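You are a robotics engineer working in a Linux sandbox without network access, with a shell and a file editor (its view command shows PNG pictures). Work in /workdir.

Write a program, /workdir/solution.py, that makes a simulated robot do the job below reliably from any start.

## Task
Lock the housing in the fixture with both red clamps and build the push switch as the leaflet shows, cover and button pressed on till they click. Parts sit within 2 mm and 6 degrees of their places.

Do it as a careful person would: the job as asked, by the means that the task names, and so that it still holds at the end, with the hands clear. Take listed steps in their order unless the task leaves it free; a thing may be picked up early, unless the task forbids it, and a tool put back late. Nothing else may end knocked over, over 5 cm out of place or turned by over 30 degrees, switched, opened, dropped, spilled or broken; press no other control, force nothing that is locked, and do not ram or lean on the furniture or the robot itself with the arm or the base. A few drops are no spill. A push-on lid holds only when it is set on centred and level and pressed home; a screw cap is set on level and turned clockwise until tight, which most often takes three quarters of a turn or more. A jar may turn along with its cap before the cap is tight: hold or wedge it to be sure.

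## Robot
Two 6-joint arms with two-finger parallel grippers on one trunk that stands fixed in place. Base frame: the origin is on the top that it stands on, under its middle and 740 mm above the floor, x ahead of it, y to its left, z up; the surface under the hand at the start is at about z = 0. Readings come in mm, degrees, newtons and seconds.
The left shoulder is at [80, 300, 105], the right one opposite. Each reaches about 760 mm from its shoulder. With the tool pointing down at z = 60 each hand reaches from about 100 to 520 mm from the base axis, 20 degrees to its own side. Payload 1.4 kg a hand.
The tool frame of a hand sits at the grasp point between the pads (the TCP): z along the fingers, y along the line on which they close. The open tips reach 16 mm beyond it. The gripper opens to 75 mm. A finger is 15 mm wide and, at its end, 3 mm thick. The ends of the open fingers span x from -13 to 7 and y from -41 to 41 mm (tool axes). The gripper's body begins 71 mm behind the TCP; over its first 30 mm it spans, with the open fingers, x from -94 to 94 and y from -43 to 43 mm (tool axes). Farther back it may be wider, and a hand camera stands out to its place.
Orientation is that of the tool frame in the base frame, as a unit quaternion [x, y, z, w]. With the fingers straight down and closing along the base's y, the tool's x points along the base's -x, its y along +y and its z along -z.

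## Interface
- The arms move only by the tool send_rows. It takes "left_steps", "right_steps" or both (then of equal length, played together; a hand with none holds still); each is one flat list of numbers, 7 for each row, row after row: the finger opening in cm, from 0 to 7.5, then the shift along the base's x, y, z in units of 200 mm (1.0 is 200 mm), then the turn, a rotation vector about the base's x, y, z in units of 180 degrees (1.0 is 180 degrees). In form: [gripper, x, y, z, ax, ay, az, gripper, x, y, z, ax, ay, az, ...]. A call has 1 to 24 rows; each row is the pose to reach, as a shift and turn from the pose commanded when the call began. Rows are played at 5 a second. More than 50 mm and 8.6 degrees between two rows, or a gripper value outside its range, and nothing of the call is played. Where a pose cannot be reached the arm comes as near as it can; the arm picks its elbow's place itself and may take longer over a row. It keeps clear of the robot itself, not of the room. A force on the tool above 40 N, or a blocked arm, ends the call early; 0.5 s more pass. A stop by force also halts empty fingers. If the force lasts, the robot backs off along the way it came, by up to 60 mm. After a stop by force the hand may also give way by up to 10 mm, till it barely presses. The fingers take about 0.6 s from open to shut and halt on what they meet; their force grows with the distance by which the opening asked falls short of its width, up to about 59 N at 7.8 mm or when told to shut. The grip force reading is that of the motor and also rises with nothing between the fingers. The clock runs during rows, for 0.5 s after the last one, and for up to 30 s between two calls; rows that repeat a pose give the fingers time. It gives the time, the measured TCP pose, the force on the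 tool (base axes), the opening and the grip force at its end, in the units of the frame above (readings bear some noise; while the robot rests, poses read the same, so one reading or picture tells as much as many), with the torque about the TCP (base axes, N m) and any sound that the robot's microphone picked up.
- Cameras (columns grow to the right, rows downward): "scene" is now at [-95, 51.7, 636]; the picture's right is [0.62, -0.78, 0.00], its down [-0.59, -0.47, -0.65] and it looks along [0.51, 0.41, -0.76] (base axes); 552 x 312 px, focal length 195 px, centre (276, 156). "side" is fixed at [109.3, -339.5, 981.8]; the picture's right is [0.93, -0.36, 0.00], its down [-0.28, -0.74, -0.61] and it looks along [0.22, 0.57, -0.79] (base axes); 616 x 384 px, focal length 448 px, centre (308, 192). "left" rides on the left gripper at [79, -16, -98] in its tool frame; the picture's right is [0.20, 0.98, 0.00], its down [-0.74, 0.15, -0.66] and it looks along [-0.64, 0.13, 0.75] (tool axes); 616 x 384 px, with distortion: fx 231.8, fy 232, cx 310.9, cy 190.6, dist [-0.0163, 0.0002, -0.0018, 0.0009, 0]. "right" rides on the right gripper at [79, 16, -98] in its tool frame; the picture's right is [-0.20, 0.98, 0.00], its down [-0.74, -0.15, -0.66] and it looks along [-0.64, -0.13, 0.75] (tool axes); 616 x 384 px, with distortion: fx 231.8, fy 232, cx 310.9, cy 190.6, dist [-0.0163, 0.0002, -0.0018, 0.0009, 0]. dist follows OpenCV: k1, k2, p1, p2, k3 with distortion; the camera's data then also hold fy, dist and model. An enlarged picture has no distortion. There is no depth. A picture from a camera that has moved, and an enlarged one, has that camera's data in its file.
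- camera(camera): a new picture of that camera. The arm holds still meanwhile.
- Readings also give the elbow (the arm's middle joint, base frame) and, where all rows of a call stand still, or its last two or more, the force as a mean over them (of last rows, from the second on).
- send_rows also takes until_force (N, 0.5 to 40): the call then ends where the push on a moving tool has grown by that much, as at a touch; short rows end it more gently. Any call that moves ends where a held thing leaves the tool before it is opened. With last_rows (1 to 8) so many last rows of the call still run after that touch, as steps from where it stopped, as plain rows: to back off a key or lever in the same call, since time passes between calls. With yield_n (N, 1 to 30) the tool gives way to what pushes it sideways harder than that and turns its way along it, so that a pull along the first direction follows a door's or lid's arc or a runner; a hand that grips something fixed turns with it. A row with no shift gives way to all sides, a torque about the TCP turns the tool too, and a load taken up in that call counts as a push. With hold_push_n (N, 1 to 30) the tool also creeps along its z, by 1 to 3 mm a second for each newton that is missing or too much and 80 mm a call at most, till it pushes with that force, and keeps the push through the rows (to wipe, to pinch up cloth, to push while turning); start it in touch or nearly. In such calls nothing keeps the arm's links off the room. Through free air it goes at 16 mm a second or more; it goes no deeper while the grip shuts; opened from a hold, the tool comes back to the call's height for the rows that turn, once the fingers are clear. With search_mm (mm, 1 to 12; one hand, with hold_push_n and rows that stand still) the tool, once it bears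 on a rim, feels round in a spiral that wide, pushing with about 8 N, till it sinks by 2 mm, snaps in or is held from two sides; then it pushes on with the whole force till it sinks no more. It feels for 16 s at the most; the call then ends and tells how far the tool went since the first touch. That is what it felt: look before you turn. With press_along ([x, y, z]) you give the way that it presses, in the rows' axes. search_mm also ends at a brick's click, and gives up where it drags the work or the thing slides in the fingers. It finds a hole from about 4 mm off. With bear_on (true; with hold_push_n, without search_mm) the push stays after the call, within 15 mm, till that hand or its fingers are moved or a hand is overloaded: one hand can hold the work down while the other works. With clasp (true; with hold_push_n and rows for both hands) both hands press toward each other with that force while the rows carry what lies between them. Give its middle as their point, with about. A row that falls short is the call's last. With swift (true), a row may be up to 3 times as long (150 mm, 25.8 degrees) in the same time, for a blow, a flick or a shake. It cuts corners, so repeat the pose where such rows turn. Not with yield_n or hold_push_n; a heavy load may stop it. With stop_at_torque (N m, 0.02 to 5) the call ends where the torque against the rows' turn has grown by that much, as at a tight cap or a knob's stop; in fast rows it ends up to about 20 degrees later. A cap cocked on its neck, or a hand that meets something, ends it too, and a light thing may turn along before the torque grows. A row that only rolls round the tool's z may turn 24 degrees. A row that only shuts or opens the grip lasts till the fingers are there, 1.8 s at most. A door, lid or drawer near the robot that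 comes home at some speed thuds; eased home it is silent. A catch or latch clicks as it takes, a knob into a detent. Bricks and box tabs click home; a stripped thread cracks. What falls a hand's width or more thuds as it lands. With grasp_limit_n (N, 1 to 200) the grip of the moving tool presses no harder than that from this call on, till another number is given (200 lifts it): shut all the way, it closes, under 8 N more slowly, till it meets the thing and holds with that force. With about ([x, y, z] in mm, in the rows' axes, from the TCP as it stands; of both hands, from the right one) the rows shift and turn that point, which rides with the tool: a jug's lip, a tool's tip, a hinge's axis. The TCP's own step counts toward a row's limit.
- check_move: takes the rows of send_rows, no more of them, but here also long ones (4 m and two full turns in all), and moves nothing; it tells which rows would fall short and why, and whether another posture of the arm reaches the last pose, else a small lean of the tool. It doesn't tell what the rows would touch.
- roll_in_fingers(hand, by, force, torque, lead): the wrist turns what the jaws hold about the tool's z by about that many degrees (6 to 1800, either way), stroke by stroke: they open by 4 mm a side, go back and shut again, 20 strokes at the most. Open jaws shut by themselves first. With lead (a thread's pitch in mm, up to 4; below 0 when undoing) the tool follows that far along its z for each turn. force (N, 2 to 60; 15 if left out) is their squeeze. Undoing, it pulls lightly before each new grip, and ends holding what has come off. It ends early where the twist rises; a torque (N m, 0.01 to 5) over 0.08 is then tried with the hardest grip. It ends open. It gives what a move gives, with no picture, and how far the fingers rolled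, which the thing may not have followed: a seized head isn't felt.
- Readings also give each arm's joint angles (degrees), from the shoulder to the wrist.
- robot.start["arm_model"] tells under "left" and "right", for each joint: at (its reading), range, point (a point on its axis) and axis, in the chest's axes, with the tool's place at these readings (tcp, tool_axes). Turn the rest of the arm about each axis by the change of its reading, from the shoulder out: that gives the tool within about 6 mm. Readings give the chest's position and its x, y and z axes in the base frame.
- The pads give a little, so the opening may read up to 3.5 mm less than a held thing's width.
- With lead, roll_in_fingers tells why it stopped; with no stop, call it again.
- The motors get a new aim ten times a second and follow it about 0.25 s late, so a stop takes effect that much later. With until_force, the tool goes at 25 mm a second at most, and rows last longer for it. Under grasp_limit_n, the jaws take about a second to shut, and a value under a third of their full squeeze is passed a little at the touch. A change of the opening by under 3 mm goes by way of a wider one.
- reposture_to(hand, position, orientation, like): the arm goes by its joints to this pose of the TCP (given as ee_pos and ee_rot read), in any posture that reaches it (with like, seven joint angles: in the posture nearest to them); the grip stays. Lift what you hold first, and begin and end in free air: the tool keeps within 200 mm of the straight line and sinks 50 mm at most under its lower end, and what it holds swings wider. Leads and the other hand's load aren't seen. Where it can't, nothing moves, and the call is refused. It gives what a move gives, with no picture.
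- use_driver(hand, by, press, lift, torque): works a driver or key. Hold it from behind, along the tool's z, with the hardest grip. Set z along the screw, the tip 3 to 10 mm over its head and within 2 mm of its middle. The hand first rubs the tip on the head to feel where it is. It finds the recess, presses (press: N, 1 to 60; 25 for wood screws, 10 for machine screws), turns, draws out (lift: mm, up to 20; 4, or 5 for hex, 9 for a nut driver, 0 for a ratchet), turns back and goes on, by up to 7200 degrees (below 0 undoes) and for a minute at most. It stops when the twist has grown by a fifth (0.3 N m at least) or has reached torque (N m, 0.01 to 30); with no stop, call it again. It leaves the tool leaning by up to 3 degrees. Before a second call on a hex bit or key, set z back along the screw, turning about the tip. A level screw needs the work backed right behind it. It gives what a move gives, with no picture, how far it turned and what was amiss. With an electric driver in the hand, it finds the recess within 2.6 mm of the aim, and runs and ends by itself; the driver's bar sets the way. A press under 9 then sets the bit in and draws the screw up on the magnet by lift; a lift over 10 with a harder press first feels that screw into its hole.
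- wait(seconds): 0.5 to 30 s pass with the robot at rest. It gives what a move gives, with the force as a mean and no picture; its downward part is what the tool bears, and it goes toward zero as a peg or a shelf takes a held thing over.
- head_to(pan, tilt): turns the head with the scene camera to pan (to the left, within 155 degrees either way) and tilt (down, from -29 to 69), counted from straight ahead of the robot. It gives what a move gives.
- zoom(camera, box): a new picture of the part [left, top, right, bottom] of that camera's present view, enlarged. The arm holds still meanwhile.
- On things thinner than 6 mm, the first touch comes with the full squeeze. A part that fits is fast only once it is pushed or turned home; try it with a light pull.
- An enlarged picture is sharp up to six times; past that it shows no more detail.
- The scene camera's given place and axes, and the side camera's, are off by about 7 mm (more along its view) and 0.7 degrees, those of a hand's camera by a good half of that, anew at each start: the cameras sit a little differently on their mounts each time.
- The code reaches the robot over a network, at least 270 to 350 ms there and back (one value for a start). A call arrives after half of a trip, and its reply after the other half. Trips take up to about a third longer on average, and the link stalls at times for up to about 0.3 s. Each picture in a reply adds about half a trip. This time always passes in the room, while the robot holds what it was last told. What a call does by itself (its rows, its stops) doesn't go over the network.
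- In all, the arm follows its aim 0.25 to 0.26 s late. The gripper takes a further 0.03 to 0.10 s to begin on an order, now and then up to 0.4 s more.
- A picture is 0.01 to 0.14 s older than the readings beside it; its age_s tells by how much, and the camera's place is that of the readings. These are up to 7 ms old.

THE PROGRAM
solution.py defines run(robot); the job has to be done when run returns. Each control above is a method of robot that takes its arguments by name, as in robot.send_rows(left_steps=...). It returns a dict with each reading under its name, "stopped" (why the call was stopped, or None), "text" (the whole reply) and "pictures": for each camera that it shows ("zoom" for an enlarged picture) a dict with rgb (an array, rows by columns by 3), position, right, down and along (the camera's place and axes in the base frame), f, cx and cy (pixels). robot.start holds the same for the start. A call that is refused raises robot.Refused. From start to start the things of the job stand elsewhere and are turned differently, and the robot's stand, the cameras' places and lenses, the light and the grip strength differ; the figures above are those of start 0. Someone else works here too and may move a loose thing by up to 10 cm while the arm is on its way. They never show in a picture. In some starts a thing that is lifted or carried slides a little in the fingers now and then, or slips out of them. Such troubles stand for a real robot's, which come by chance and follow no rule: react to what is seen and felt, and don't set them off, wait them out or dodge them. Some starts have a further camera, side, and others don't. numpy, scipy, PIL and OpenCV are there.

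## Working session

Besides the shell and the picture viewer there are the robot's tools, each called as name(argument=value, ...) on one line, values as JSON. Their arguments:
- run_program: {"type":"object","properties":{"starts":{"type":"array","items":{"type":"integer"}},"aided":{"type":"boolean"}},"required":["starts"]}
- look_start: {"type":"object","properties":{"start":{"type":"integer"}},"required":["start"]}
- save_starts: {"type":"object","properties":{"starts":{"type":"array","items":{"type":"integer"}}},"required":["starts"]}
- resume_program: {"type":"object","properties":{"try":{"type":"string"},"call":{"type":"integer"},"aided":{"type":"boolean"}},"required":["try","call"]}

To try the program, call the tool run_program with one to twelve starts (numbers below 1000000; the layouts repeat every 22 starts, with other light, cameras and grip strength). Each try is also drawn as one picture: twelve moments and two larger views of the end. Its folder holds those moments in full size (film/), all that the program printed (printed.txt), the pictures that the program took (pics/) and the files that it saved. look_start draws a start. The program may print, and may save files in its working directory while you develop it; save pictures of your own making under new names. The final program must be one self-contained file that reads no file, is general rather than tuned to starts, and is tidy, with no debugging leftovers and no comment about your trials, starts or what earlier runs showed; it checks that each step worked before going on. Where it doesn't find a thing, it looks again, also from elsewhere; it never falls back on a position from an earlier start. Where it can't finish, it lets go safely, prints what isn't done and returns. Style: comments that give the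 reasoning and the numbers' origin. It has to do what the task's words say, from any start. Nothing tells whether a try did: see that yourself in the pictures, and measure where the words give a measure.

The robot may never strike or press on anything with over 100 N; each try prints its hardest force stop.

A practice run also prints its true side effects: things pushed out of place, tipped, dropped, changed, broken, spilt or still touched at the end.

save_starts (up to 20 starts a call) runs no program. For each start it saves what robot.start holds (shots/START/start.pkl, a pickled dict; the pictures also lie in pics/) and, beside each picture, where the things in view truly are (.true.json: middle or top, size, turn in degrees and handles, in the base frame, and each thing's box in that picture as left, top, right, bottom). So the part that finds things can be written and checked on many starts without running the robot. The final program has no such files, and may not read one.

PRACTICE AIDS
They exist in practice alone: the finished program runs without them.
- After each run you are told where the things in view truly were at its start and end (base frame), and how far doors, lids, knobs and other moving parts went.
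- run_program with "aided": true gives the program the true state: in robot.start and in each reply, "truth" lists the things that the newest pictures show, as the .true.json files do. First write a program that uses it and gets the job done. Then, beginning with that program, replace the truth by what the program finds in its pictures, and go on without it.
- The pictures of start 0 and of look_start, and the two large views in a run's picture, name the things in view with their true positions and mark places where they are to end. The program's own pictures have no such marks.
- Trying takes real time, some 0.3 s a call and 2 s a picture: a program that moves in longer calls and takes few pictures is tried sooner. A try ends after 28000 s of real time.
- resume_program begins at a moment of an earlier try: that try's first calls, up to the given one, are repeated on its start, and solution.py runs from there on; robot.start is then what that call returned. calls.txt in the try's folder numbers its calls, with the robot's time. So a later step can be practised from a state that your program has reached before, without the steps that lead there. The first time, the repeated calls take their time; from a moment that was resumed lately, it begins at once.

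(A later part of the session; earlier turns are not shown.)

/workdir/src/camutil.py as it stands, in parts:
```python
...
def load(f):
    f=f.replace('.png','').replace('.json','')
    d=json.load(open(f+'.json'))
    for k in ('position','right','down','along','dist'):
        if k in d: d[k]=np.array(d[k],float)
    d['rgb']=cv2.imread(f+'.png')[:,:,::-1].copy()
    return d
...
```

```bash
cd /workdir && cat parts/10_geom.py parts/20_shape.py parts/40_fit.py
```

```text
import cv2
import numpy as np
from scipy import ndimage
from scipy.spatial import ConvexHull
from scipy.spatial.transform import Rotation


# ======================================================================================
# Rigid transforms.  Millimetres and degrees throughout; a twist is [shift, rotation vector].
# ======================================================================================

def rot_x(degrees):
    c, s = np.cos(np.radians(degrees)), np.sin(np.radians(degrees))
    return np.array([[1, 0, 0], [0, c, -s], [0, s, c]])


def rot_y(degrees):
    c, s = np.cos(np.radians(degrees)), np.sin(np.radians(degrees))
    return np.array([[c, 0, s], [0, 1, 0], [-s, 0, c]])


def rot_z(degrees):
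    c, s = np.cos(np.radians(degrees)), np.sin(np.radians(degrees))
    return np.array([[c, -s, 0], [s, c, 0], [0, 0, 1]])


def pose(R=None, p=(0, 0, 0)):
    T = np.eye(4)
    if R is not None:
        T[:3, :3] = R
    T[:3, 3] = p
    return T


def shift(x=0.0, y=0.0, z=0.0):
    return pose(None, (x, y, z))


def upright(x, y, yaw, z=0.0):
    return pose(rot_z(yaw), (x, y, z))


def inv(T):
    return pose(T[:3, :3].T, -T[:3, :3].T @ T[:3, 3])


def apply(T, points):
    return np.asarray(points, float) @ T[:3, :3].T + T[:3, 3]


def from_twist(x):
    return pose(cv2.Rodrigues(np.radians(np.asarray(x[3:], float)))[0], x[:3])


def to_twist(T):
    return np.r_[T[:3, 3], Rotation.from_matrix(T[:3, :3]).as_rotvec(degrees=True)]


def adjoint(T):
    """Matrix that carries a small twist from the frame T into T's parent frame."""
    R, (x, y, z) = T[:3, :3], T[:3, 3]
    A = np.zeros((6, 6))
    A[:3, :3] = A[3:, 3:] = R
    A[:3, 3:] = np.radians(np.array([[0, -z, y], [z, 0, -x], [-y, x, 0]]) @ R)
    return A


def spread(*sigmas):
    """Covariance of independent errors."""
    return np.diag(np.square(np.array(sigmas, float)))


def yaw_of(T):
    return np.degrees(np.arctan2(T[1, 0], T[0, 0]))


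def tilt_of(T):
    return np.degrees(np.arccos(np.clip(T[2, 2], -1, 1)))


def wrap(degrees, period=360):
    return (degrees + period / 2) % period - period / 2


def unit(v):
    return v / (np.linalg.norm(v, axis=-1, keepdims=True) + 1e-12)


def norm(v):
    return float(np.linalg.norm(v))


# ======================================================================================
# Wire-frame shapes
# ======================================================================================

def box(width, depth, corner=0.01, key=None):
    """Outline of a box with cut corners, as its distance from the middle every 45 degrees.
    The larger key cut lies at the corner (-x, -y)."""
    a, b = width / 2, depth / 2
    slant = (a + b - corner) / np.sqrt(2)
    keyed = slant if key is None else (a + b - key) / np.sqrt(2)
    return np.array([a, slant, b, slant, a, keyed, b, slant])


def disc(radius, sides=24):
    return np.full(sides, float(radius))


class Solid:
    """A convex body, given by its corners and its bounding planes."""

    def __init__(self, corners, planes):
        self.corners, self.planes = corners, planes

    def moved(self, T):
        normals = self.planes[:, :3] @ T[:3, :3].T
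        return Solid(apply(T, self.corners), np.c_[normals, self.planes[:, 3] + normals @ T[:3, 3]])

    def distance(self, points):
        """Never more than the true distance, so it errs on the safe side."""
        return (points @ self.planes[:, :3].T - self.planes[:, 3]).max(-1)

    def hides(self, points, eye):
        """Which of the points lie behind or inside the body, seen from the eye."""
        start = points @ self.planes[:, :3].T - self.planes[:, 3]
        rate = (self.planes[:, :3] @ eye - self.planes[:, 3]) - start
        t = -start / np.where(np.abs(rate) < 1e-9, 1e-9, rate)
        enter = np.where(rate < 0, t, 0).max(1)
        leave = np.where(rate >= 0, t, 1).min(1)
        return np.maximum(enter, 0) < np.minimum(leave, 1)


def hull(points):
    points = np.array(points, float)
    planes = np.unique(np.round(ConvexHull(points).equations, 6), axis=0)
    return Solid(points, planes * [1, 1, 1, -1])


def block(xs, ys, zs):
    return hull([(x, y, z) for x in xs for y in ys for z in zs])


class Shape:
    """The edges of a thing as sample points, each with its direction and the normals of the two
    faces that meet there, plus the convex bodies that can hide them."""

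    def __init__(self, step):
        self.step = step
        self.samples = np.zeros((0, 15))
        self.solids = []

    def edge(self, a, b, normal_a, normal_b, outline_only=False, sunk=0.0):
        length = norm(b - a)
        if length < 0.15:
            return
        n = int(np.ceil(length / self.step))
        t = (np.arange(n)[:, None] + 0.5) / n
        rest = np.array([*(b - a) / length, *normal_a, *normal_b, outline_only, sunk, length / n])
        self.samples = np.vstack([self.samples, np.hstack([a + t * (b - a), np.tile(rest, (n, 1))])])

    def sweep(self, outline, profile, at, sunk=0.0):
        """Sweep a profile of (height, inset) points round an outline.  The profile runs so that
        the material lies to its inner side: up an outer wall, inward over a top, down a pocket."""
        angles = np.radians(360 * np.arange(len(outline)) / len(outline))
        out = np.c_[np.cos(angles), np.sin(angles), 0 * angles]
        side = np.c_[-np.sin(angles), np.cos(angles), 0 * angles]
        rings = []
        for z, inset in profile:
            d = outline - inset
            along = (np.roll(d, -1) - d * np.cos(angles[1])) / np.sin(angles[1])
            rings.append(apply(at, out * d[:, None] + side * along[:, None] + [0, 0, z]))
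        normals = [unit(out * (z1 - z0) + [0, 0, i1 - i0]) @ at[:3, :3].T
                   for (z0, i0), (z1, i1) in zip(profile, profile[1:])]
        for j in range(1, len(profile) - 1):
            # A bevel is lit much like the top beside it, so their common edge shows only as an outline.
            slopes = sorted(n[0] @ at[:3, 2] for n in normals[j - 1:j + 1])
            faint = 0.5 < slopes[0] < 0.9
            for k in range(len(outline)):
                a, b = rings[j][k - 1], rings[j][k]
                if (b - a) @ at[:3, :3] @ side[k] > 0:
                    self.edge(a, b, normals[j - 1][k], normals[j][k], faint, sunk)
                if profile[j + 1][0] - profile[j][0] > 3:
                    self.edge(b, rings[j + 1][k], normals[j][k], normals[j][(k + 1) % len(outline)],
                              outline_only=len(outline) > 8)
        return rings

    def body(self, outline, bottom, top, bevel=0.0, foot=0.0, at=np.eye(4)):
        """An upright prism; bevel and foot are the 45 degree cuts round its top and bottom."""
        profile = [(bottom, foot + 1), (bottom, foot)] + [(bottom + foot, 0)] * bool(foot)
        profile += [(top - bevel, 0)] * bool(bevel) + [(top, bevel), (top, bevel + 1)]
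        self.solids.append(hull(np.concatenate(self.sweep(outline, profile, at)[1:-1])))

    def mark(self, outline, at):
        """An outline on a flat face: a screw, an inlay or the rim of a hole."""
        self.sweep(outline, [(0, -1), (0, 0), (0, 1)], at)

    def pocket(self, outline, lead_in, at):
        """The rim of a pocket with a 45 degree lead-in."""
        self.sweep(outline, [(0, -lead_in - 1), (0, -lead_in), (-lead_in, 0), (-lead_in - 1, 0)], at, sunk=4.0)

    def visible(self, eye, others=()):
        """Mask of the samples seen from the eye; the other bodies are given in this shape's frame."""
        s = self.samples
        ray = unit(eye - s[:, :3])
        facing_a, facing_b = (ray * s[:, 6:9]).sum(1), (ray * s[:, 9:12]).sum(1)
        seen = np.where(s[:, 12] > 0, facing_a * facing_b < 0, np.maximum(facing_a, facing_b) > 0.03)
        for solid in list(self.solids) + list(others):
            index = np.flatnonzero(seen)
            seen[index] = ~solid.hides(s[index, :3] + ray[index] * (0.6 + s[index, 13:14]), eye)
        return seen

    @property
    def corners(self):
        return np.concatenate([solid.corners for solid in self.solids])


# ======================================================================================
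# Fitting shapes to pictures
# ======================================================================================

def sample_image(image, uv):
    """Bilinear look-up at an array of pixel positions of any shape."""
    flat = np.asarray(uv, np.float32).reshape(-1, 2)
    padded = np.resize(flat, (-(-len(flat) // 1024) * 1024, 2)).reshape(-1, 1024, 2)
    values = cv2.remap(image, padded, None, cv2.INTER_LINEAR, borderMode=cv2.BORDER_REPLICATE)
    return values.reshape(padded.shape[0] * 1024, -1)[:len(flat)].reshape(uv.shape[:-1] + image.shape[2:])


class View:
    """A picture without distortion, and the camera's pose T in the frame that we work in."""

    def __init__(self, picture):
        self.f, self.centre = float(picture["f"]), np.array([picture["cx"], picture["cy"]], float)
        rgb = np.ascontiguousarray(picture["rgb"][..., :3])
        if "dist" in picture:
            (cx, cy), fy = self.centre, picture["fy"]
            rgb = cv2.undistort(rgb, np.array([[self.f, 0, cx], [0, fy, cy], [0, 0, 1]]),
                                np.array(picture["dist"], float), None,
                                np.array([[self.f, 0, cx], [0, self.f, cy], [0, 0, 1]]))
        self.centre -= 0.5          # the given centre counts from the first pixel's corner
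        self.rgb = rgb
        self.smooth = cv2.GaussianBlur(rgb.astype(np.float32), (0, 0), 0.7)
        self.size = np.array(rgb.shape[1::-1])
        axes = np.array([picture["right"], picture["down"], picture["along"]], float).T
        self.given = pose(Rotation.from_matrix(axes).as_matrix(), picture["position"])
        self.T = self.given

    @property
    def eye(self):
        return self.T[:3, 3]

    def pixels(self, in_camera):
        return self.centre + self.f * in_camera[..., :2] / np.maximum(in_camera[..., 2:], 1.0)

    def project(self, points):
        return self.pixels(apply(inv(self.T), points))

    def inside(self, uv, border=2):
        return ((uv > border) & (uv < self.size - 1 - border)).all(-1)

    def on_plane(self, uv, z):
        """Where the rays through these pixels meet the level plane at height z."""
        xy = (np.asarray(uv, float) - self.centre) / self.f
        ray = np.concatenate([xy, np.ones_like(xy[..., :1])], -1) @ self.T[:3, :3].T
        return self.eye + ray * ((z - self.eye[2]) / np.minimum(ray[..., 2:], -1e-3))

    def edges_of(self, shape, T, seen):
        """For the chosen samples of a shape at T: pixel, unit normal in the picture, the normal
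        shift per twist of the shape, and the length that each stands for, in pixels."""
        M = inv(self.T) @ T
        s = shape.samples[seen]
        P, D = apply(M, s[:, :3]), s[:, 3:6] @ M[:3, :3].T
        z = np.maximum(P[:, 2:], 1.0)
        tangent = self.f * (D[:, :2] - P[:, :2] / z * D[:, 2:]) / z
        normal = unit(tangent[:, ::-1] * [-1, 1])
        gradient = (self.f / z * np.c_[normal, -(normal * P[:, :2] / z).sum(1)]) @ M[:3, :3]
        jacobian = np.c_[gradient, np.radians(np.cross(s[:, :3], gradient))]
        return self.pixels(P), normal, jacobian, np.linalg.norm(tangent, axis=1) * s[:, 14]

    def nearest_edges(self, uv, normal, scale):
        """Search along each normal.  Gives the mean offset of the picture's edges there, weighted by
        their contrast and by a bell of the given width, and how sure (0 to 1) that there is one."""
        reach = int(np.ceil(3 * scale)) + 2
        t = np.arange(-reach - 1, reach + 2, dtype=float)
        line = uv[:, None] + t[:, None] * normal[:, None]
        aside = 1.2 * normal[:, None, ::-1] * [1, -1]
        profile = sum(sample_image(self.smooth, line + k * aside) for k in (-1, 0, 1)) / 3
        slope = np.linalg.norm(profile[:, 2:] - profile[:, :-2], axis=2)
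        left, mid, right = slope[:, :-2], slope[:, 1:-1], slope[:, 2:]
        where = t[2:-2] + np.clip(0.5 * (right - left) / np.maximum(2 * mid - left - right, 1e-6), -0.5, 0.5)
        contrast = np.maximum(mid - 3, 0) / (profile[:, 2:-2].mean(2) + 40)     # 3 grey levels are grain
        peak = (mid >= left) & (mid > right) & (mid > 0.4 * ndimage.maximum_filter1d(mid, 9))   # no halos
        strength = peak * contrast ** 2 / (contrast ** 2 + 0.07 ** 2)
        weight = strength * np.exp(-0.5 * (where / scale) ** 2)
        total = weight.sum(1)
        return (weight * where).sum(1) / (total + 1e-9), np.minimum(total, 1.0)


class Fit:
    """A fitted pose T, the information that the pictures alone gave on it, the share of the
    shape's visible edges that were found (support) and their length in pixels."""

    def __init__(self, T, information, pull, support, length):
        self.T, self.information, self.pull = T, information, pull
        self.support, self.length = support, length


def seen_samples(view, shape, T, others):
    to_shape = inv(T)
    seen = shape.visible(apply(to_shape, view.eye), [solid.moved(to_shape) for solid in others])
    return seen & view.inside(view.project(apply(T, shape.samples[:, :3])), 3)


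def fit_shape(views, shape, expected, covariance, others=(), start=None, capture=1.5):
    """Move the shape until its edges lie on those of the pictures.  It is drawn toward the expected
    pose by the covariance (of a twist in its own frame); the search narrows from capture (mm)
    to under a pixel."""
    T = expected if start is None else start
    prior = np.linalg.inv(covariance)
    for stage in (0, 0, 0.15, 0.3, 0.45, 0.6, 0.7, 0.8, 0.9, 1, 1, 1, 1):
        information, pull, found, length = np.zeros((6, 6)), np.zeros(6), 0.0, 1e-9
        for view in views:
            seen = seen_samples(view, shape, T, others)
            if seen.sum() < 3:
                continue
            wide = np.clip(capture * view.f / norm(view.eye - T[:3, 3]), 1.0, 14.0)
            scale = wide ** (1 - stage) * 0.8 ** stage
            uv, normal, J, span = view.edges_of(shape, T, seen)
            offset, sure = view.nearest_edges(uv, normal, scale)
            # Errors along an edge are alike, so 25 pixels of it count as one measurement.
            w = sure * span / 25 / (0.5 * scale) ** 2
            information += J.T @ (J * w[:, None])
            pull += J.T @ (w * offset)
            found, length = found + sure @ span, length + span.sum()
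        step = np.linalg.solve(information + prior, pull - prior @ to_twist(inv(expected) @ T))
        T = T @ from_twist(step)
    return Fit(T, information, pull - information @ step, found / length, length)
```

```bash
cd /workdir && cat src/kin.py src/dev.py cal0.py dims.py dimsfix.py tab.py solution.py
```

```text
import numpy as np
from scipy.spatial.transform import Rotation as Rot
def Rx(d):
    c,s=np.cos(np.radians(d)),np.sin(np.radians(d)); return np.array([[1,0,0],[0,c,-s],[0,s,c]])
def Ry(d):
    c,s=np.cos(np.radians(d)),np.sin(np.radians(d)); return np.array([[c,0,s],[0,1,0],[-s,0,c]])
def Rz(d):
    c,s=np.cos(np.radians(d)),np.sin(np.radians(d)); return np.array([[c,-s,0],[s,c,0],[0,0,1]])
def pose(R=None,p=(0,0,0)):
    T=np.eye(4)
    if R is not None: T[:3,:3]=R
    T[:3,3]=p
    return T
def inv(T): return pose(T[:3,:3].T,-T[:3,:3].T@T[:3,3])
DOWN=np.diag([-1.,1,-1])
BASE={'left':np.array([60,300,105.]),'right':np.array([60,-300,105.])}
LO=np.array([-148,-88,-88,-178,-88,-118.]);HI=np.array([148,118,85,-2,88,118.])
def chain(side,a):
    T1=pose(Rz(a[0]),BASE[side]);T2=T1@pose(Ry(a[1]),(20,0,0));T3=T2@pose(Ry(a[2]),(0,0,264))
    T4=T3@pose(Ry(a[3]),(245,0,60));T5=T4@pose(Rx(a[4]),(0,0,-74));T6=T5@pose(Rz(a[5]))
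    return [T1,T2,T3,T4,T5,T6,T6@pose(DOWN,(-44,0,-166.3))]
def fk(side,a): return chain(side,a)[-1]
def ik(side,T):
    W=T[:3,3]-T[:3,:3]@[44,0,166.3]-BASE[side]
    a1=np.degrees(np.arctan2(W[1],W[0]))
    M=Rz(-a1)@T[:3,:3]@DOWN
    th=np.arctan2(M[0,2],M[2,2]);a5=np.degrees(np.arcsin(np.clip(-M[1,2],-1,1)));a6=np.degrees(np.arctan2(M[1,0],M[1,1]))
    r=np.hypot(W[0],W[1])+74*np.sin(th)-20;z=W[2]+74*np.cos(th)
    d=np.hypot(r,z);l=np.hypot(245,60)
    if d>264+l-1e-6 or d<30: return None
    a2=90-np.degrees(np.arctan2(z,r)+np.arccos((d*d+264**2-l*l)/(2*d*264)))
    a3=90+np.degrees(np.arctan2(60,245)-np.arccos((264**2+l*l-d*d)/(2*264*l)))
    return np.array([a1,a2,a3,np.degrees(th)-a2-a3,a5,a6])
def margin(a): return -99 if a is None else min((a-LO).min(),(HI-a).min())
def joints(side,q):
    s=1 if side=='left' else -1
    return np.array([-s*q[0],q[1],q[3]-90,q[4]-90,s*(q[5]-90),s*q[6]])
def camtool(side):
    s=1 if side=='left' else -1
    R=Rot.from_matrix(np.array([[.2028*s,.9792,-.0005],[-.7385,.153*s,-.6568],[-.643,.133*s,.7543]]).T).as_matrix()
    return pose(R,(78.7,-16.2*s,-98))
import numpy as np,pickle,time
from kin import *
class Log:
    def __init__(s,robot): s._r=robot;s.start=robot.start;s.Refused=robot.Refused;s.f=open('log.pkl','wb');s.t0=time.time();pickle.dump(('start',{},robot.start),s.f)
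    def __getattr__(s,n):
        def call(**kw):
            r=getattr(s._r,n)(**kw);pickle.dump((n,kw,r),s.f);s.f.flush();return r
        return call
    def note(s,**kw): pickle.dump(('note',kw,None),s.f);s.f.flush()
def readlog(d):
    out=[];f=open(d+'/log.pkl','rb')
    while True:
        try: out.append(pickle.load(f))
        except EOFError: return out
class Arm:
    def __init__(s,robot,side):
        s.r=robot;s.side=side;s.grip=7.5;s.upd(robot.start);s.cmd=s.T.copy()
    def upd(s,r):
        s.last=r;s.T=pose(Rot.from_quat(r[s.side+'_ee_rot']).as_matrix(),r[s.side+'_ee_pos'])
        s.a=joints(s.side,r[s.side+'_joint angles']);s.f=np.array(r[s.side+'_wrist_force'])
    def rows(s,Ts,**kw):
        for i in range(0,len(Ts),24):
            rows=[]
            for T in Ts[i:i+24]:
                rows+=[s.grip,*((T[:3,3]-s.cmd[:3,3])/200),*(Rot.from_matrix(T[:3,:3]@s.cmd[:3,:3].T).as_rotvec()/np.pi)]
            r=s.r.send_rows(**{s.side+'_steps':[float(x) for x in rows]},**kw);s.upd(r);s.cmd=T.copy()
            if r['stopped']: print('STOP',r['stopped']);break
        return r
    def goj(s,a,hold=1,**kw):
        a0=ik(s.side,s.cmd);n=1
        while True:
            Ts=[fk(s.side,a0+(a-a0)*t) for t in np.linspace(0,1,n+1)]
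            if all(np.linalg.norm(A[:3,3]-B[:3,3])<40 and Rot.from_matrix(A[:3,:3]@B[:3,:3].T).magnitude()<.14 for A,B in zip(Ts,Ts[1:])):break
            n+=1
        return s.rows(Ts[1:]+[Ts[-1]]*hold,**kw)
    def go(s,T,**kw):
        a=ik(s.side,T);assert margin(a)>0,a
        return s.goj(a,**kw)
    def cam(s): return s.T@camtool(s.side)
    def zoom(s,P,z):
        d=(inv(s.cam())@np.r_[P,1])[:3];u=310.9+231.8*d[0]/d[2];v=190.6+232*d[1]/d[2]
        w=616/z;h=384/z;u=np.clip(u,w/2,616-w/2);v=np.clip(v,h/2,384-h/2)
        return s.r.zoom(camera=s.side,box=[float(u-w/2),float(v-h/2),float(u+w/2),float(v+h/2)])
def zoomat(robot,cam,pic,P,z):
    d=np.array(P)-pic['position']
    u=pic['cx']+pic['f']*d@pic['right']/(d@pic['along']);v=pic['cy']+pic['f']*d@pic['down']/(d@pic['along'])
    H,W=pic['rgb'].shape[:2];w=W/z;h=H/z
    u=np.clip(u,w/2,W-w/2);v=np.clip(v,h/2,H-h/2)
    return robot.zoom(camera=cam,box=[float(u-w/2),float(v-h/2),float(u+w/2),float(v+h/2)])
import sys;sys.path.insert(0,'src')
from dev import *;from vis import *
def dT(x): return pose(Rot.from_rotvec(x[3:]).as_matrix(),x[:3])
def torque(a):
    C=chain('left',a);ms=[(1,(0,0,130),1.2),(2,(130,0,50),.9),(3,(20,0,-50),.4),(4,(0,0,-20),.4),(5,(-10,0,-70),.7)]
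    ax=[2,1,1,1,0,2];t=np.zeros(6)
    for j in range(6):
        for l,c,m in ms:
            if l>=j: t[j]+=np.cross((C[l]@np.r_[c,1])[:3]-C[j][:3,3],[0,0,-9.81e-3*m])@C[j][:3,ax[j]]
    return t
def truecam(p):
    a=ik('left',campose(p)@inv(camtool('left')))
    a=a+[-.54,1.92,1.95,.49,2.12,.74]+np.array([0,-.16,-.38,.36,-1.83,-2.91])*torque(a)
    return fk('left',a)@camtool('left')@dT(np.r_[-.09,2.09,-2.56,np.radians([-.44,-.11,-.24])])
YAW=dict(cover=-114,cord=-44,button=105,green=-57,housing=173,contact=-150,lamp=21,orange=164)
def partpics():
    out={}
    for n,k,r in readlog('runs/010_start0'):
        if n=='note': name=k['name'];F=pose(Rz(YAW[name]),(*k['P'][:2],0))
        if n=='zoom' and k['camera']=='left': p=r['pictures']['zoom'];out.setdefault(name,[]).append((p,inv(truecam(p))@F))
    return out
import sys,json;sys.path.insert(0,'src')
import numpy as np
for f in ('10_geom','20_shape','40_fit'): exec(open(f'parts/{f}.py').read())
np.set_printoptions(precision=2,suppress=True,linewidth=170)
def terminal(p):
    s=Shape(1.3);s.body(box(p['w'],p['d'],p['c'],p['key']),0,p['h'],p['bev'],p['foot'])
    for y in(-1,0,1): s.mark(disc(p['r'],16),shift(p['hx'],y*p['hy'],p['h']))
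    return s
def contact(p):
    s=Shape(1.3);s.body(box(p['w'],p['d'],p['c'],p['key']),0,p['h'],p['bev'],p['foot']);s.body(disc(p['r'],16),p['h'],p['top'],p['pb'])
    for x in(-1,1): s.mark(box(p['iw'],p['id']),shift(x*p['ix'],p['iy'],p['iz']));s.mark(disc(p['sr'],12),shift(x*p['ix'],p['iy'],p['sz']))
    return s
def cord(p):
    s=Shape(1.2);s.body(box(p['w'],p['d'],p['c']),0,p['h'],p['bev'],p['foot'])
    for x in(-1,1):
        s.mark(disc(p['sr'],12),shift(x*p['sx'],0,p['sz']));s.mark(disc(p['r'],16),pose(rot_x(90*x),(0,-x*p['hy'],p['hz'])))
    return s
def button(p):
    s=Shape(1.5);s.body(disc(p['r']),0,p['h'],p['bev'],p['foot']);return s
def lamp(p):
    s=Shape(1.2);s.body(disc(p['r']),0,p['m'],0,p['foot']);s.body(disc(p['r2']),p['m'],p['h'],p['bev']);return s
def cover(p):
    s=Shape(2.2);s.body(box(p['w'],p['d'],p['c']),0,p['h'],p['bev']);s.mark(disc(p['r1']),shift(0,p['y1'],p['h']));s.mark(disc(p['r2']),shift(0,p['y2'],p['h']));return s
def housing(p):
    s=Shape(2.5)
    s.body(box(p['W'],p['D'],p['c'],p['key']),0,p['hf'],p['bf'],p['foot']);s.body(box(p['w2'],p['D'],p['c2']),p['hf'],p['hs'],p['bs']);s.body(box(p['w'],p['d']),p['hs'],p['h'],p['bt'])
    for x in(-1,1):
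        s.pocket(box(p['tw'],p['pd'],.01,p['pk']),p['li'],shift(x*p['px'],p['py'],p['h']));s.pocket(box(p['tw'],p['sd']),p['li'],shift(x*p['px'],p['sy'],p['h']))
        s.mark(disc(p['sr'],12),shift(x*p['scx'],p['scy'],p['scz']))
    s.pocket(box(p['cw'],p['pd'],.01,p['pk']),p['li'],shift(0,p['py'],p['h']));s.pocket(disc(p['lr']),p['li'],shift(0,p['ly'],p['h']))
    return s
P=dict(terminal=dict(w=22,d=29,c=.8,key=6.3,h=25,bev=.5,foot=.5,r=3.1,hx=2.2,hy=8.1),
 contact=dict(w=26,d=29,c=.8,key=6.3,h=25,bev=.5,foot=.5,r=3.5,top=39,pb=.5,iw=5,id=14,ix=9.5,iy=2,iz=25.05,sr=2,sz=25.5),
 cord=dict(w=22,d=9,c=.8,h=23.5,bev=.5,foot=.5,sr=2.4,sx=7.5,sz=24,r=3.5,hy=4.55,hz=16),
 button=dict(r=12,h=15,bev=1.3,foot=.3),lamp=dict(r=6,r2=5.8,m=16,h=32,bev=1.,foot=.5),
 cover=dict(w=104,d=56,c=2,h=19,bev=.6,r1=7,y1=17,r2=5,y2=-7),
 housing=dict(W=132,foot=.8,D=56,c=2,key=12,hf=9,bf=.5,w2=104,c2=2,hs=17,bs=.5,w=98.6,d=50.6,h=22,bt=.8,tw=22.8,pd=29.8,pk=6.3,li=1,px=34,py=-7,sd=9.8,sy=17,sr=2.6,scx=59,scy=18,scz=9.5,cw=26.8,lr=6.4,ly=17))
def draw(view,shape,T,others=(),k=2,col=(0,255,255),im=None):
    if im is None: im=cv2.resize(view.rgb[:,:,::-1],None,fx=k,fy=k,interpolation=cv2.INTER_CUBIC)
    seen=seen_samples(view,shape,T,others);uv,n,J,sp=view.edges_of(shape,T,seen);o,sure=view.nearest_edges(uv,n,.8)
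    for (u,v),s in zip((uv+.5)*k-.5,sure): cv2.circle(im,(int(round(u*8)),int(round(v*8))),6,col if s>.4 else (255,0,255),-1,cv2.LINE_AA,3)
    return im
def coarse(view,shape,T,R=11):
    best=(-1,T);seen=seen_samples(view,shape,T,());g=view.smooth;gx=cv2.Sobel(g,-1,1,0)/4;gy=cv2.Sobel(g,-1,0,1)/4
    for yaw in(-1,1):
      for dz in (-3,0,3):
        T1=T@upright(0,0,yaw,dz);uv,n,J,sp=view.edges_of(shape,T1,seen);d=np.array([(x,y,0) for x in np.arange(-R,R,.7) for y in np.arange(-R,R,.7)])
        q=view.project(apply(T1,shape.samples[seen][::2,:3][None]+d[:,None]));e=np.linalg.norm(sample_image(gx,q)*n[::2,:1]+sample_image(gy,q)*n[::2,1:],axis=2);sc=(e/(e+15))@sp[::2]
        if sc.max()>best[0]: best=(sc.max(),T1@shift(*d[sc.argmax()]))
    return best[1]
def fitdims(make,p,obs,fixed=(),scales=(3,3,2.5,2,2,1.5,1.5,1.2,1,1,.8,.8),others=lambda v:()):
    p=dict(p);p0=dict(p);keys=[k for k in p if k not in fixed];n=len(keys);Ts=[T for v,T in obs];E=list(Ts)
    for sc in scales:
        s=make(p);dP=[]
        for k in keys:
            for e in(1e-3,-1e-3):
                s2=make({**p,k:p[k]+e})
                if s2.samples.shape==s.samples.shape: dP.append((s2.samples[:,:3]-s.samples[:,:3])/e);break
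            else: dP.append(np.zeros((len(s.samples),3)))
        dP=np.array(dP);N=n+6*len(obs);H=np.zeros((N,N));b=np.zeros(N);sup=[]
        H[:n,:n]=np.eye(n)/1.;b[:n]=np.array([p0[k]-p[k] for k in keys])/1.
        for i,(v,_) in enumerate(obs):
            seen=seen_samples(v,s,Ts[i],others(v));uv,nn,J,sp=v.edges_of(s,Ts[i],seen);o,sure=v.nearest_edges(uv,nn,sc);w=sure*sp/10/(.5*sc)**2
            A=np.zeros((len(uv),N));A[:,:n]=np.einsum('knj,nj->nk',dP[:,seen],J[:,:3]);A[:,n+6*i:n+6*i+6]=J
            H+=A.T@(A*w[:,None]);b+=A.T@(w*o);pr=np.linalg.inv(spread(20,20,20,3,3,5));H[n+6*i:n+6*i+6,n+6*i:n+6*i+6]+=pr;b[n+6*i:n+6*i+6]-=pr@to_twist(inv(E[i])@Ts[i]);sup.append(sure@sp/sp.sum())
        x=np.linalg.solve(H,b)*1.3
        for k,d in zip(keys,x): p[k]+=d
        Ts=[T@from_twist(x[n+6*i:n+6*i+6]) for i,T in enumerate(Ts)]
    sd=np.sqrt(np.diag(np.linalg.inv(H)))
    print(' '.join(f"{k}={p[k]:.2f}"+(f"({sd[keys.index(k)]:.2f})" if k in keys and sd[keys.index(k)]>.1 else '') for k in p),np.array(sup))
    return p,Ts
if __name__=='__main__':
    import cal0
    D=cal0.partpics();out=[]
    for name,src,fixed in (('terminal','green',['d','h']),('contact','contact',['w','top']),('cord','cord',['w','sz']),('button','button',['r','h']),('lamp','lamp',['h','r']),('cover','cover',['w']),('housing','housing',['W','h'])):
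        if len(sys.argv)>1 and name not in sys.argv: continue
        make=globals()[name];s=make(P[name]);obs=[]
        for p,T in D[src]:
            v=View(p);v.T=inv(T);T1=coarse(v,s,np.eye(4));f=fit_shape([v],s,T1,spread(5,5,5,1.5,1.5,3),capture=1.0);print(name,to_twist(f.T),round(f.support,2))
            if f.support>.3: obs.append((v,f.T))
        p,Ts=fitdims(make,P[name],obs,fixed)
        for i,((v,_),T) in enumerate(zip(obs,Ts)): cv2.imwrite(f'v/d_{name}{i}.png',draw(v,make(p),T))
from dims import *
import pickle
def fixture(p):
    s=Shape(4.)
    s.body(box(p['bw'],p['bd'],p['bc']),0,p['bz'],.5,at=shift(p['bx']))
    s.body(box(p['pw'],p['pd'],p['pc']),p['pz0'],p['pz'],.5)
    s.body(box(p['nw'],p['nd'],p['nc']),p['pz'],p['nz'],.5)
    s.pocket(box(p['w'],p['d'],.01,p['key']),p['li'],shift(0,0,p['nz']))
    s.mark(box(p['w'],p['d'],.01,p['key']),shift(0,0,p['fz']));s.samples[-0:,13]=s.samples[-0:,13]
    for y in(-1,1):
        for x in(-1,0,1): s.mark(disc(p['r1'],12),shift(x*p['x1'],y*p['y1'],p['z1']))
        for x in(-1,1):
            s.mark(disc(p['r2'],12),shift(x*p['x2'],y*p['y2'],p['z2']));s.mark(disc(p['r3'],12),shift(p['bx']+x*p['x3'],y*p['y3'],p['z3']))
    s.body(box(p['sw'],p['sd'],2),p['sz0'],p['sz'],1.5,at=shift(p['sx'],p['sy']))
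    for x in(-1,1):
        s.body(box(p['hw'],p['hd'],p['hc']),p['lz'],p['hz'],1.5,at=shift(x*p['cx'],p['hy']))
        a,b=p['lw']/2,p['lt']/2;O=[(-a,p['l1']),(-a,p['l2']),(-b,p['l3']),(b,p['l3']),(a,p['l2']),(a,p['l1'])]
        V=[np.array([x*p['cx']+u,v,p['lz']]) for u,v in O];dz=np.array([0,0,p['lz0']-p['lz']])
        for A,B in zip(V,V[1:]+V[:1]):
            n=unit(np.cross(B-A,[0,0,1]));s.edge(A,B,n,[0,0,1]);s.edge(A+dz,B+dz,n,[0,0,-1])
        s.solids.append(hull(V+[v+dz for v in V]))
    return s
p=dict(bw=296,bd=124,bc=6,bz=12,bx=0,pw=208,pd=104,pc=10,pz0=50,pz=59,nw=148,nd=76,nc=6,nz=66,w=133,d=57.4,key=12,li=1.5,fz=59.5,r1=2.3,x1=45.3,y1=33.75,z1=66.5,r2=4,x2=92.7,y2=40.35,z2=59.75,r3=5.5,x3=136,y3=49,z3=13,
 sw=34,sd=14,sz0=62,sz=75,sx=-31,sy=44.5,hw=9,hd=30,hc=2,hz=98,hy=0,cx=83,lw=16,lt=10,l1=10,l2=-8,l3=-27,lz=74,lz0=67)
if __name__=='__main__':
    obs=[]
    for pic,T in pickle.load(open('v/fixobs.pkl','rb')):
        v=View(pic);v.T=inv(T);obs.append((v,np.eye(4)))
    # triangulate base screws
    from vis import darkblobs
    for sx in(-1,1):
      for sy in (-1,1):
        best=(0,)
        G=np.array([(sx*x,sy*y,z) for x in range(115,160) for y in range(35,65) for z in range(8,22)]);sc=np.zeros(len(G))
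        for v,_ in obs:
            B=darkblobs(v.rgb);sc+=np.exp(-np.linalg.norm(v.project(G)[:,None]-B[None,:,:2],axis=2).min(1)**2/8)
        print(G[sc.argmax()],sc.max().round(1))
    pickle.dump(obs,open('v/fixviews.pkl','wb'))
    p,Ts=fitdims(fixture,p,obs,['cx','nz'],scales=(4,4,3,3,2,2,1.5,1.5,1,1,.8,.8))
    for i,((v,_),T) in enumerate(zip(obs,Ts)): cv2.imwrite(f'v/d_fix{i}.png',draw(v,fixture(p),T))
import json,glob,pickle,sys
for s in range(26):
    d=pickle.load(open(f'shots/{s}/start.pkl','rb'))
    T={}
    for f in glob.glob(f'shots/{s}/pics/*.true.json'):
        for t in json.load(open(f))['things']:
            T[(t['name'],tuple(t['centre']))]=t
    print('==',s,[k for k in ('scene','side','left','right') if k in d['pictures']], d['head pan, tilt'], d['left_ee_pos'], d['right_ee_pos'], d['pictures']['scene']['position'], d['pictures']['scene']['f'], d['pictures']['left']['f'])
    for k in sorted(T):
        t=T[k]
        print('   ',t['name'],t['centre'],t.get('size'),t.get('yaw'),t.get('pivot',''),t.get('now',''))
import sys;sys.path.insert(0,'/workdir/src')
from dev import *
np.set_printoptions(precision=1,suppress=True,linewidth=170)
def run(robot):
    robot=Log(robot);L=Arm(robot,'left')
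    L.go(pose(DOWN,(350,295,160)));L.grip=4;robot.head_to(pan=20,tilt=45)
    pic=robot.camera(camera='scene')['pictures']['scene'];rng=np.random.default_rng(0)
    for axis in (1,0):
        best=None
        for _ in range(6000):
            c=np.array([rng.uniform(200,380),rng.uniform(60,250),rng.uniform(280,400)]);v=pic['position']-c;v/=np.linalg.norm(v)
            z=np.cross(v,rng.normal(size=3));z/=np.linalg.norm(z);v=v*rng.choice([-1,1])
            R=np.array([np.cross(v,z),v,z]).T if axis==1 else np.array([v,np.cross(z,v),z]).T
            T=pose(R,c+R@[10,0,30]);m=margin(ik('left',T))
            if T[2,3]>260 and (best is None or m>best[0]): best=(m,T,c)
        L.go(best[1],hold=3);zoomat(robot,'scene',pic,best[2],3.5);zoomat(robot,'scene',pic,best[2]+best[1][:3,:3]@[0,0,10],6)
    L.grip=7.5;L.go(pose(DOWN,(300,295,160)))
    for name,P,zm in (('housing',(257,275,11),2.2),('green',(445,64,13),5)):
        break
    for name,P,zm in (('cover',(207,296,10),2.6),('cord',(215,177,12),6),('button',(203,67,8),6),('green',(214,-23,13),5),('housing',(477,576,11),2.4),('contact',(488,197,20),5),('lamp',(683,332,16),6)):
        C=np.array(P,float);rad=np.degrees(np.arctan2(C[1]-300,C[0]-60));robot.note(name=name,P=P)
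        for psi in {'cover':(-100,-30,40,100),'housing':(-100,-60,-20,20,60,100),'lamp':(0,),'contact':(0,90),'button':(0,)}.get(name,(-100,0,100)):
            for _ in range(5000):
                R=Rz(rad)@Ry(-rng.uniform(0,45))@Rx(rng.uniform(-20,20))@Rz(psi)@DOWN
                Tc=pose(R)@camtool('left');dist=rng.uniform(170,230+_/40)
                ray=np.array([rng.uniform(-.2,.2),rng.uniform(-.42,-.2),1]);ray/=np.linalg.norm(ray)
                p=C-Tc[:3,:3]@ray*dist-Tc[:3,3];Tt=pose(R,p);a=ik('left',Tt);zmin=135 if name=='contact' else 65
                if margin(a)<3 or p[2]<zmin or (Tt@camtool('left'))[2,3]<130: continue
                if min(np.linalg.norm(p[:2]-[385-t*.707,208-t*.707]) for t in range(-150,130,20))<110 and p[2]<135: continue
                up=a.copy();up[1]-=15;up[3]-=5
                now=ik('left',L.cmd);now[1]-=15;now[3]-=5
                L.goj(now,hold=0);L.goj(up,hold=0);L.goj(a);L.zoom(C,zm);break
            else: print('none',name,psi)
```

View /workdir/start0/pics/000_scene.png

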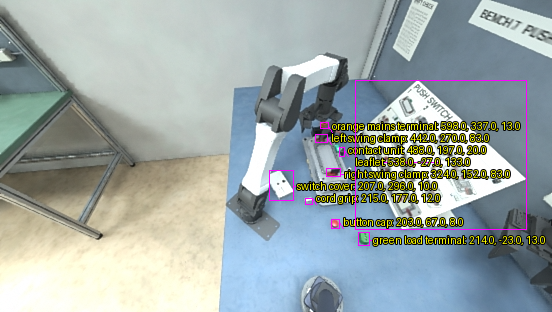

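```bash
cd /workdir && python3 - <<'E'
import json,glob,pickle
for s in range(22):
    d=pickle.load(open(f'shots/{s}/start.pkl','rb'))
    T={}
    for f in glob.glob(f'shots/{s}/pics/*.true.json'):
        for t in json.load(open(f))['things']:
            T[(t['name'],tuple(t['centre']))]=t
    print(s,'side' in d['pictures'],[round(x) for x in d['pictures']['scene']['position']],' '.join(f"{t['name'].replace('swing clamp','c').replace('switch ','').replace(' terminal','').replace(' ','')[:7]}({t['centre'][0]:.0f},{t['centre'][1]:.0f},{t.get('yaw') or 0:.0f})" for k,t in sorted(T.items())))
E
cat shots/0/pics/000_scene.true.json | head -c 1800
```

```text
0 True [-95, 52, 636] buttonc(203,67,105) contact(488,197,-150) cordgri(215,177,-44) cordgri(415,125,173) greenlo(214,-23,-57) leaflet(538,-27,-136) leftc(442,270,0) longhou(477,576,173) orangem(598,337,164) pilotla(683,332,21) rightc(324,152,0) cover(207,296,-114)
1 True [-81, 14, 632] buttonc(361,24,51) contact(590,338,-142) cordgri(88,141,165) cordgri(126,33,142) greenlo(138,244,112) leaflet(491,-89,-130) leftc(371,199,0) longhou(637,475,-94) orangem(592,257,140) pilotla(491,246,105) rightc(253,82,0) cover(185,-47,39)
2 True [-85, 5, 626] buttonc(145,-41,166) contact(200,350,-30) cordgri(141,106,14) cordgri(160,62,-110) greenlo(293,239,84) leaflet(581,-19,-141) leftc(406,234,0) longhou(644,481,-33) orangem(440,376,-13) rightc(289,117,0) cover(319,-12,61)
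3 True [-100, 36, 621] buttonc(81,-125,-103) contact(709,512,-78) cordgri(264,-31,-114) cordgri(370,44,140) greenlo(291,254,-45) leaflet(562,-23,-136) longhou(577,428,150) orangem(468,590,151) pilotla(470,404,-81) rightc(324,152,0) cover(154,56,165)
4 True [-104, 20, 612] buttonc(359,108,68) contact(139,241,44) cordgri(174,89,-45) cordgri(290,-134,-104) greenlo(390,179,148) leaflet(546,-3,-93) leftc(271,253,0) longhou(367,518,-26) orangem(200,550,-154) rightc(271,87,0) cover(93,130,112)
5 True [-86, 8, 625] buttonc(105,-127,115) contact(478,437,152) cordgri(230,-212,108) cordgri(434,97,26) greenlo(146,-46,-113) leaflet(524,-93,-125) leftc(371,199,0) longhou(153,174,100) orangem(702,349,-161) pilotla(491,246,-18) rightc(253,82,0) cover(324,-30,33)
6 True [-97, 34, 623] buttonc(303,-61,-13) contact(361,154,23) cordgri(241,-143,179) cordgri(388,64,-169) greenlo(332,-269,56) leaflet(589,111,-81) leftc(271,253,0) longhou(463,559,77) pilotla(75,499,103) rightc(271,87,0) cover(147,79,34)
7 True [-84, 8, 628] buttonc(31,181,-120) contact(451,342,-34) cordgri(87,-154,-118) cordgri(133,-28,39) greenlo(281,231,133) leaflet(522,-12,-150) leftc(371,199,0) longhou(701,231,-84) orangem(619,459,115) rightc(253,82,0) cover(111,138,-143)
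8 True [-101, 32, 618] buttonc(217,-97,-14) contact(113,372,135) cordgri(352,-226,84) cordgri(428,-163,-58) greenlo(146,52,20) leaflet(461,259,-94) leftc(221,303,0) longhou(206,488,30) orangem(401,570,-87) pilotla(324,356,-137) rightc(221,137,0) cover(-15,151,-36)
9 True [-94, 27, 622] buttonc(325,-7,44) contact(264,479,109) cordgri(97,58,-127) cordgri(347,-119,-46) greenlo(147,-117,165) leaflet(560,121,-96) leftc(271,253,0) longhou(74,551,141) orangem(368,383,142) pilotla(345,621,-104) rightc(271,87,0) cover(117,137,15)
10 True [-85, 15, 628] buttonc(192,-159,95) contact(682,376,84) cordgri(145,61,-1) cordgri(422,103,1) greenlo(390,60,74) leaflet(580,-26,-144) leftc(442,270,0) longhou(558,455,94) orangem(812,404,11) pilotla(356,468,-160) rightc(324,152,0) cover(203,242,-52)
11 True [-91, 28, 625] buttonc(234,-116,-90) contact(569,361,8) cordgri(210,87,98) cordgri(275,340,-107) greenlo(281,218,-111) leaflet(519,-23,-150) leftc(442,270,0) longhou(567,532,-137) orangem(670,538,-19) pilotla(338,385,-138) rightc(324,152,0) cover(139,25,88)
12 True [-95, 34, 624] buttonc(90,104,-144) contact(380,353,11) cordgri(111,147,140) cordgri(201,-113,143) greenlo(267,228,111) leaflet(560,-70,-140) leftc(442,270,0) longhou(540,441,23) orangem(667,539,-74) pilotla(639,260,-21) rightc(324,152,0) cover(265,12,-77)
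13 True [-79, 28, 640] buttonc(229,75,125) contact(513,465,78) cordgri(257,42,-114) cordgri(335,57,49) greenlo(445,64,-176) leaflet(582,-25,-134) leftc(442,270,0) longhou(261,273,79) orangem(632,439,55) pilotla(652,258,-75) rightc(324,152,0) cover(276,-102,-123)
14 True [-88, 33, 631] buttonc(216,-167,-176) contact(601,269,71) cordgri(141,-142,63) cordgri(360,14,-130) greenlo(441,149,-67) leaflet(595,2,-145) leftc(442,270,0) longhou(416,438,-153) orangem(637,511,58) rightc(324,152,0) cover(199,29,-91)
15 True [-103, 40, 621] buttonc(130,10,-25) contact(622,487,30) cordgri(190,278,-28) cordgri(306,77,-144) greenlo(410,128,150) leaflet(513,-28,-131) leftc(371,270,0) longhou(463,528,75) orangem(260,355,-69) pilotla(273,285,112) rightc(253,152,0) cover(256,4,61)
16 True [-92, -4, 620] buttonc(182,-236,-148) contact(518,344,-15) cordgri(193,120,23) cordgri(211,219,-107) greenlo(381,85,-103) leaflet(449,-127,-103) leftc(371,199,0) longhou(331,396,20) orangem(547,194,-17) pilotla(460,264,93) rightc(253,82,0) cover(153,-112,-108)
17 True [-91, 30, 626] buttonc(135,204,-26) contact(534,190,-47) cordgri(197,144,162) cordgri(213,25,113) greenlo(250,-7,-51) leaflet(564,2,-141) leftc(442,270,0) longhou(712,473,-25) orangem(613,435,127) pilotla(646,275,-15) rightc(324,152,0) cover(135,64,39)
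18 True [-87, -6, 624] buttonc(301,-515,90) contact(127,-131,63) cordgri(369,-42,34) cordgri(733,-338,58) greenlo(525,-251,175) leaflet(601,-60,-44) leftc(296,-124,0) longhou(97,98,58) orangem(197,-207,85) pilotla(155,186,5) rightc(413,-242,0) cover(767,-407,-141)
19 True [-86, 22, 629] buttonc(100,-13,-170) contact(595,507,-58) cordgri(165,2,-2) cordgri(202,244,-103) greenlo(426,86,-75) leaflet(602,-27,-134) leftc(442,270,0) longhou(602,338,-16) orangem(668,587,13) pilotla(349,328,150) rightc(324,152,0) cover(229,52,136)
20 True [-77, 16, 638] buttonc(212,-80,-138) contact(589,591,27) cordgri(299,5,-170) cordgri(418,132,-41) greenlo(293,262,-3) leaflet(574,-31,-140) leftc(442,270,0) longhou(781,487,-98) orangem(630,487,-120) pilotla(377,416,137) rightc(324,152,0) cover(155,74,-130)
21 True [-90, -22, 624] buttonc(504,-503,36) contact(133,119,149) cordgri(425,-326,-113) cordgri(578,-489,-96) greenlo(290,-33,147) leaflet(550,-4,-48) leftc(225,-124,0) longhou(265,-337,-86) orangem(-11,-94,-75) pilotla(150,-17,141) rightc(343,-242,0) cover(670,-380,62)
{"time_s": 0.0, "things": [{"name": "long switch housing", "centre": [477.0, 576.0, 11.0], "size": [132.0, 56.0, 22.0], "yaw": 173.0, "tilt": 0, "foot_top_z": [0.0, 22.0]}, {"name": "orange mains terminal", "centre": [598.0, 337.0, 13.0], "size": [22.0, 29.0, 25.0], "yaw": 164.0, "tilt": 0, "foot_top_z": [0.0, 25.0], "box": [320, 122, 328, 128]}, {"name": "green load terminal", "centre": [214.0, -23.0, 13.0], "size": [22.0, 29.0, 25.0], "yaw": -57.0, "tilt": 0, "foot_top_z": [0.0, 25.0], "box": [358, 232, 369, 245]}, {"name": "contact unit", "centre": [488.0, 197.0, 20.0], "size": [26.0, 29.0, 39.0], "yaw": -150.0, "tilt": 0, "foot_top_z": [0.0, 39.0], "box": [339, 147, 344, 156]}, {"name": "cord grip", "centre": [415.0, 125.0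, 12.0], "size": [22.0, 9.0, 24.0], "yaw": 173.0, "tilt": 0, "foot_top_z": [0.0, 24.0]}, {"name": "cord grip", "centre": [215.0, 177.0, 12.0], "size": [22.0, 9.0, 24.0], "yaw": -44.0, "tilt": 0, "foot_top_z": [0.0, 24.0], "box": [305, 198, 312, 204]}, {"name": "pilot lamp", "centre": [683.0, 332.0, 16.0], "size": [12.0, 12.0, 32.0], "yaw": 21.0, "tilt": 0, "foot_top_z": [0.0, 32.0]}, {"name": "switch cover", "centre": [207.0, 296.0, 10.0], "size": [104.0, 56.0, 19.0], "yaw": -114.0, "tilt": 0, "foot_top_z": [0.0, 19.0], "box": [269, 170, 293, 200]}, {"name": "button cap", "centre": [203.0, 67.0, 8.0], "size": [24.0, 24.0, 15.0], "yaw": 105.0, "tilt": 0, "foot_top_z": [0.0, 15.0], "box": [331, 219, 339, 228]}, {"name": "left swing clamp", "centre": [442.0, 270.0, 83.0], "handles": [[443.0, 268.0, 91.0]], "moves": "turns", "axis": [0.0, 0.0, 1.0], "pivot": [444.0, 267.0, 71.0], "now": 0.0, "shut_open": [90.0, 0.0], "box": [315, 134, 327, 142]}, {"name": "right swing clamp", "centre": [324.0, 152.0, 83.0], "handles": [[326.0, 151.0, 91.0]], "moves": "
```

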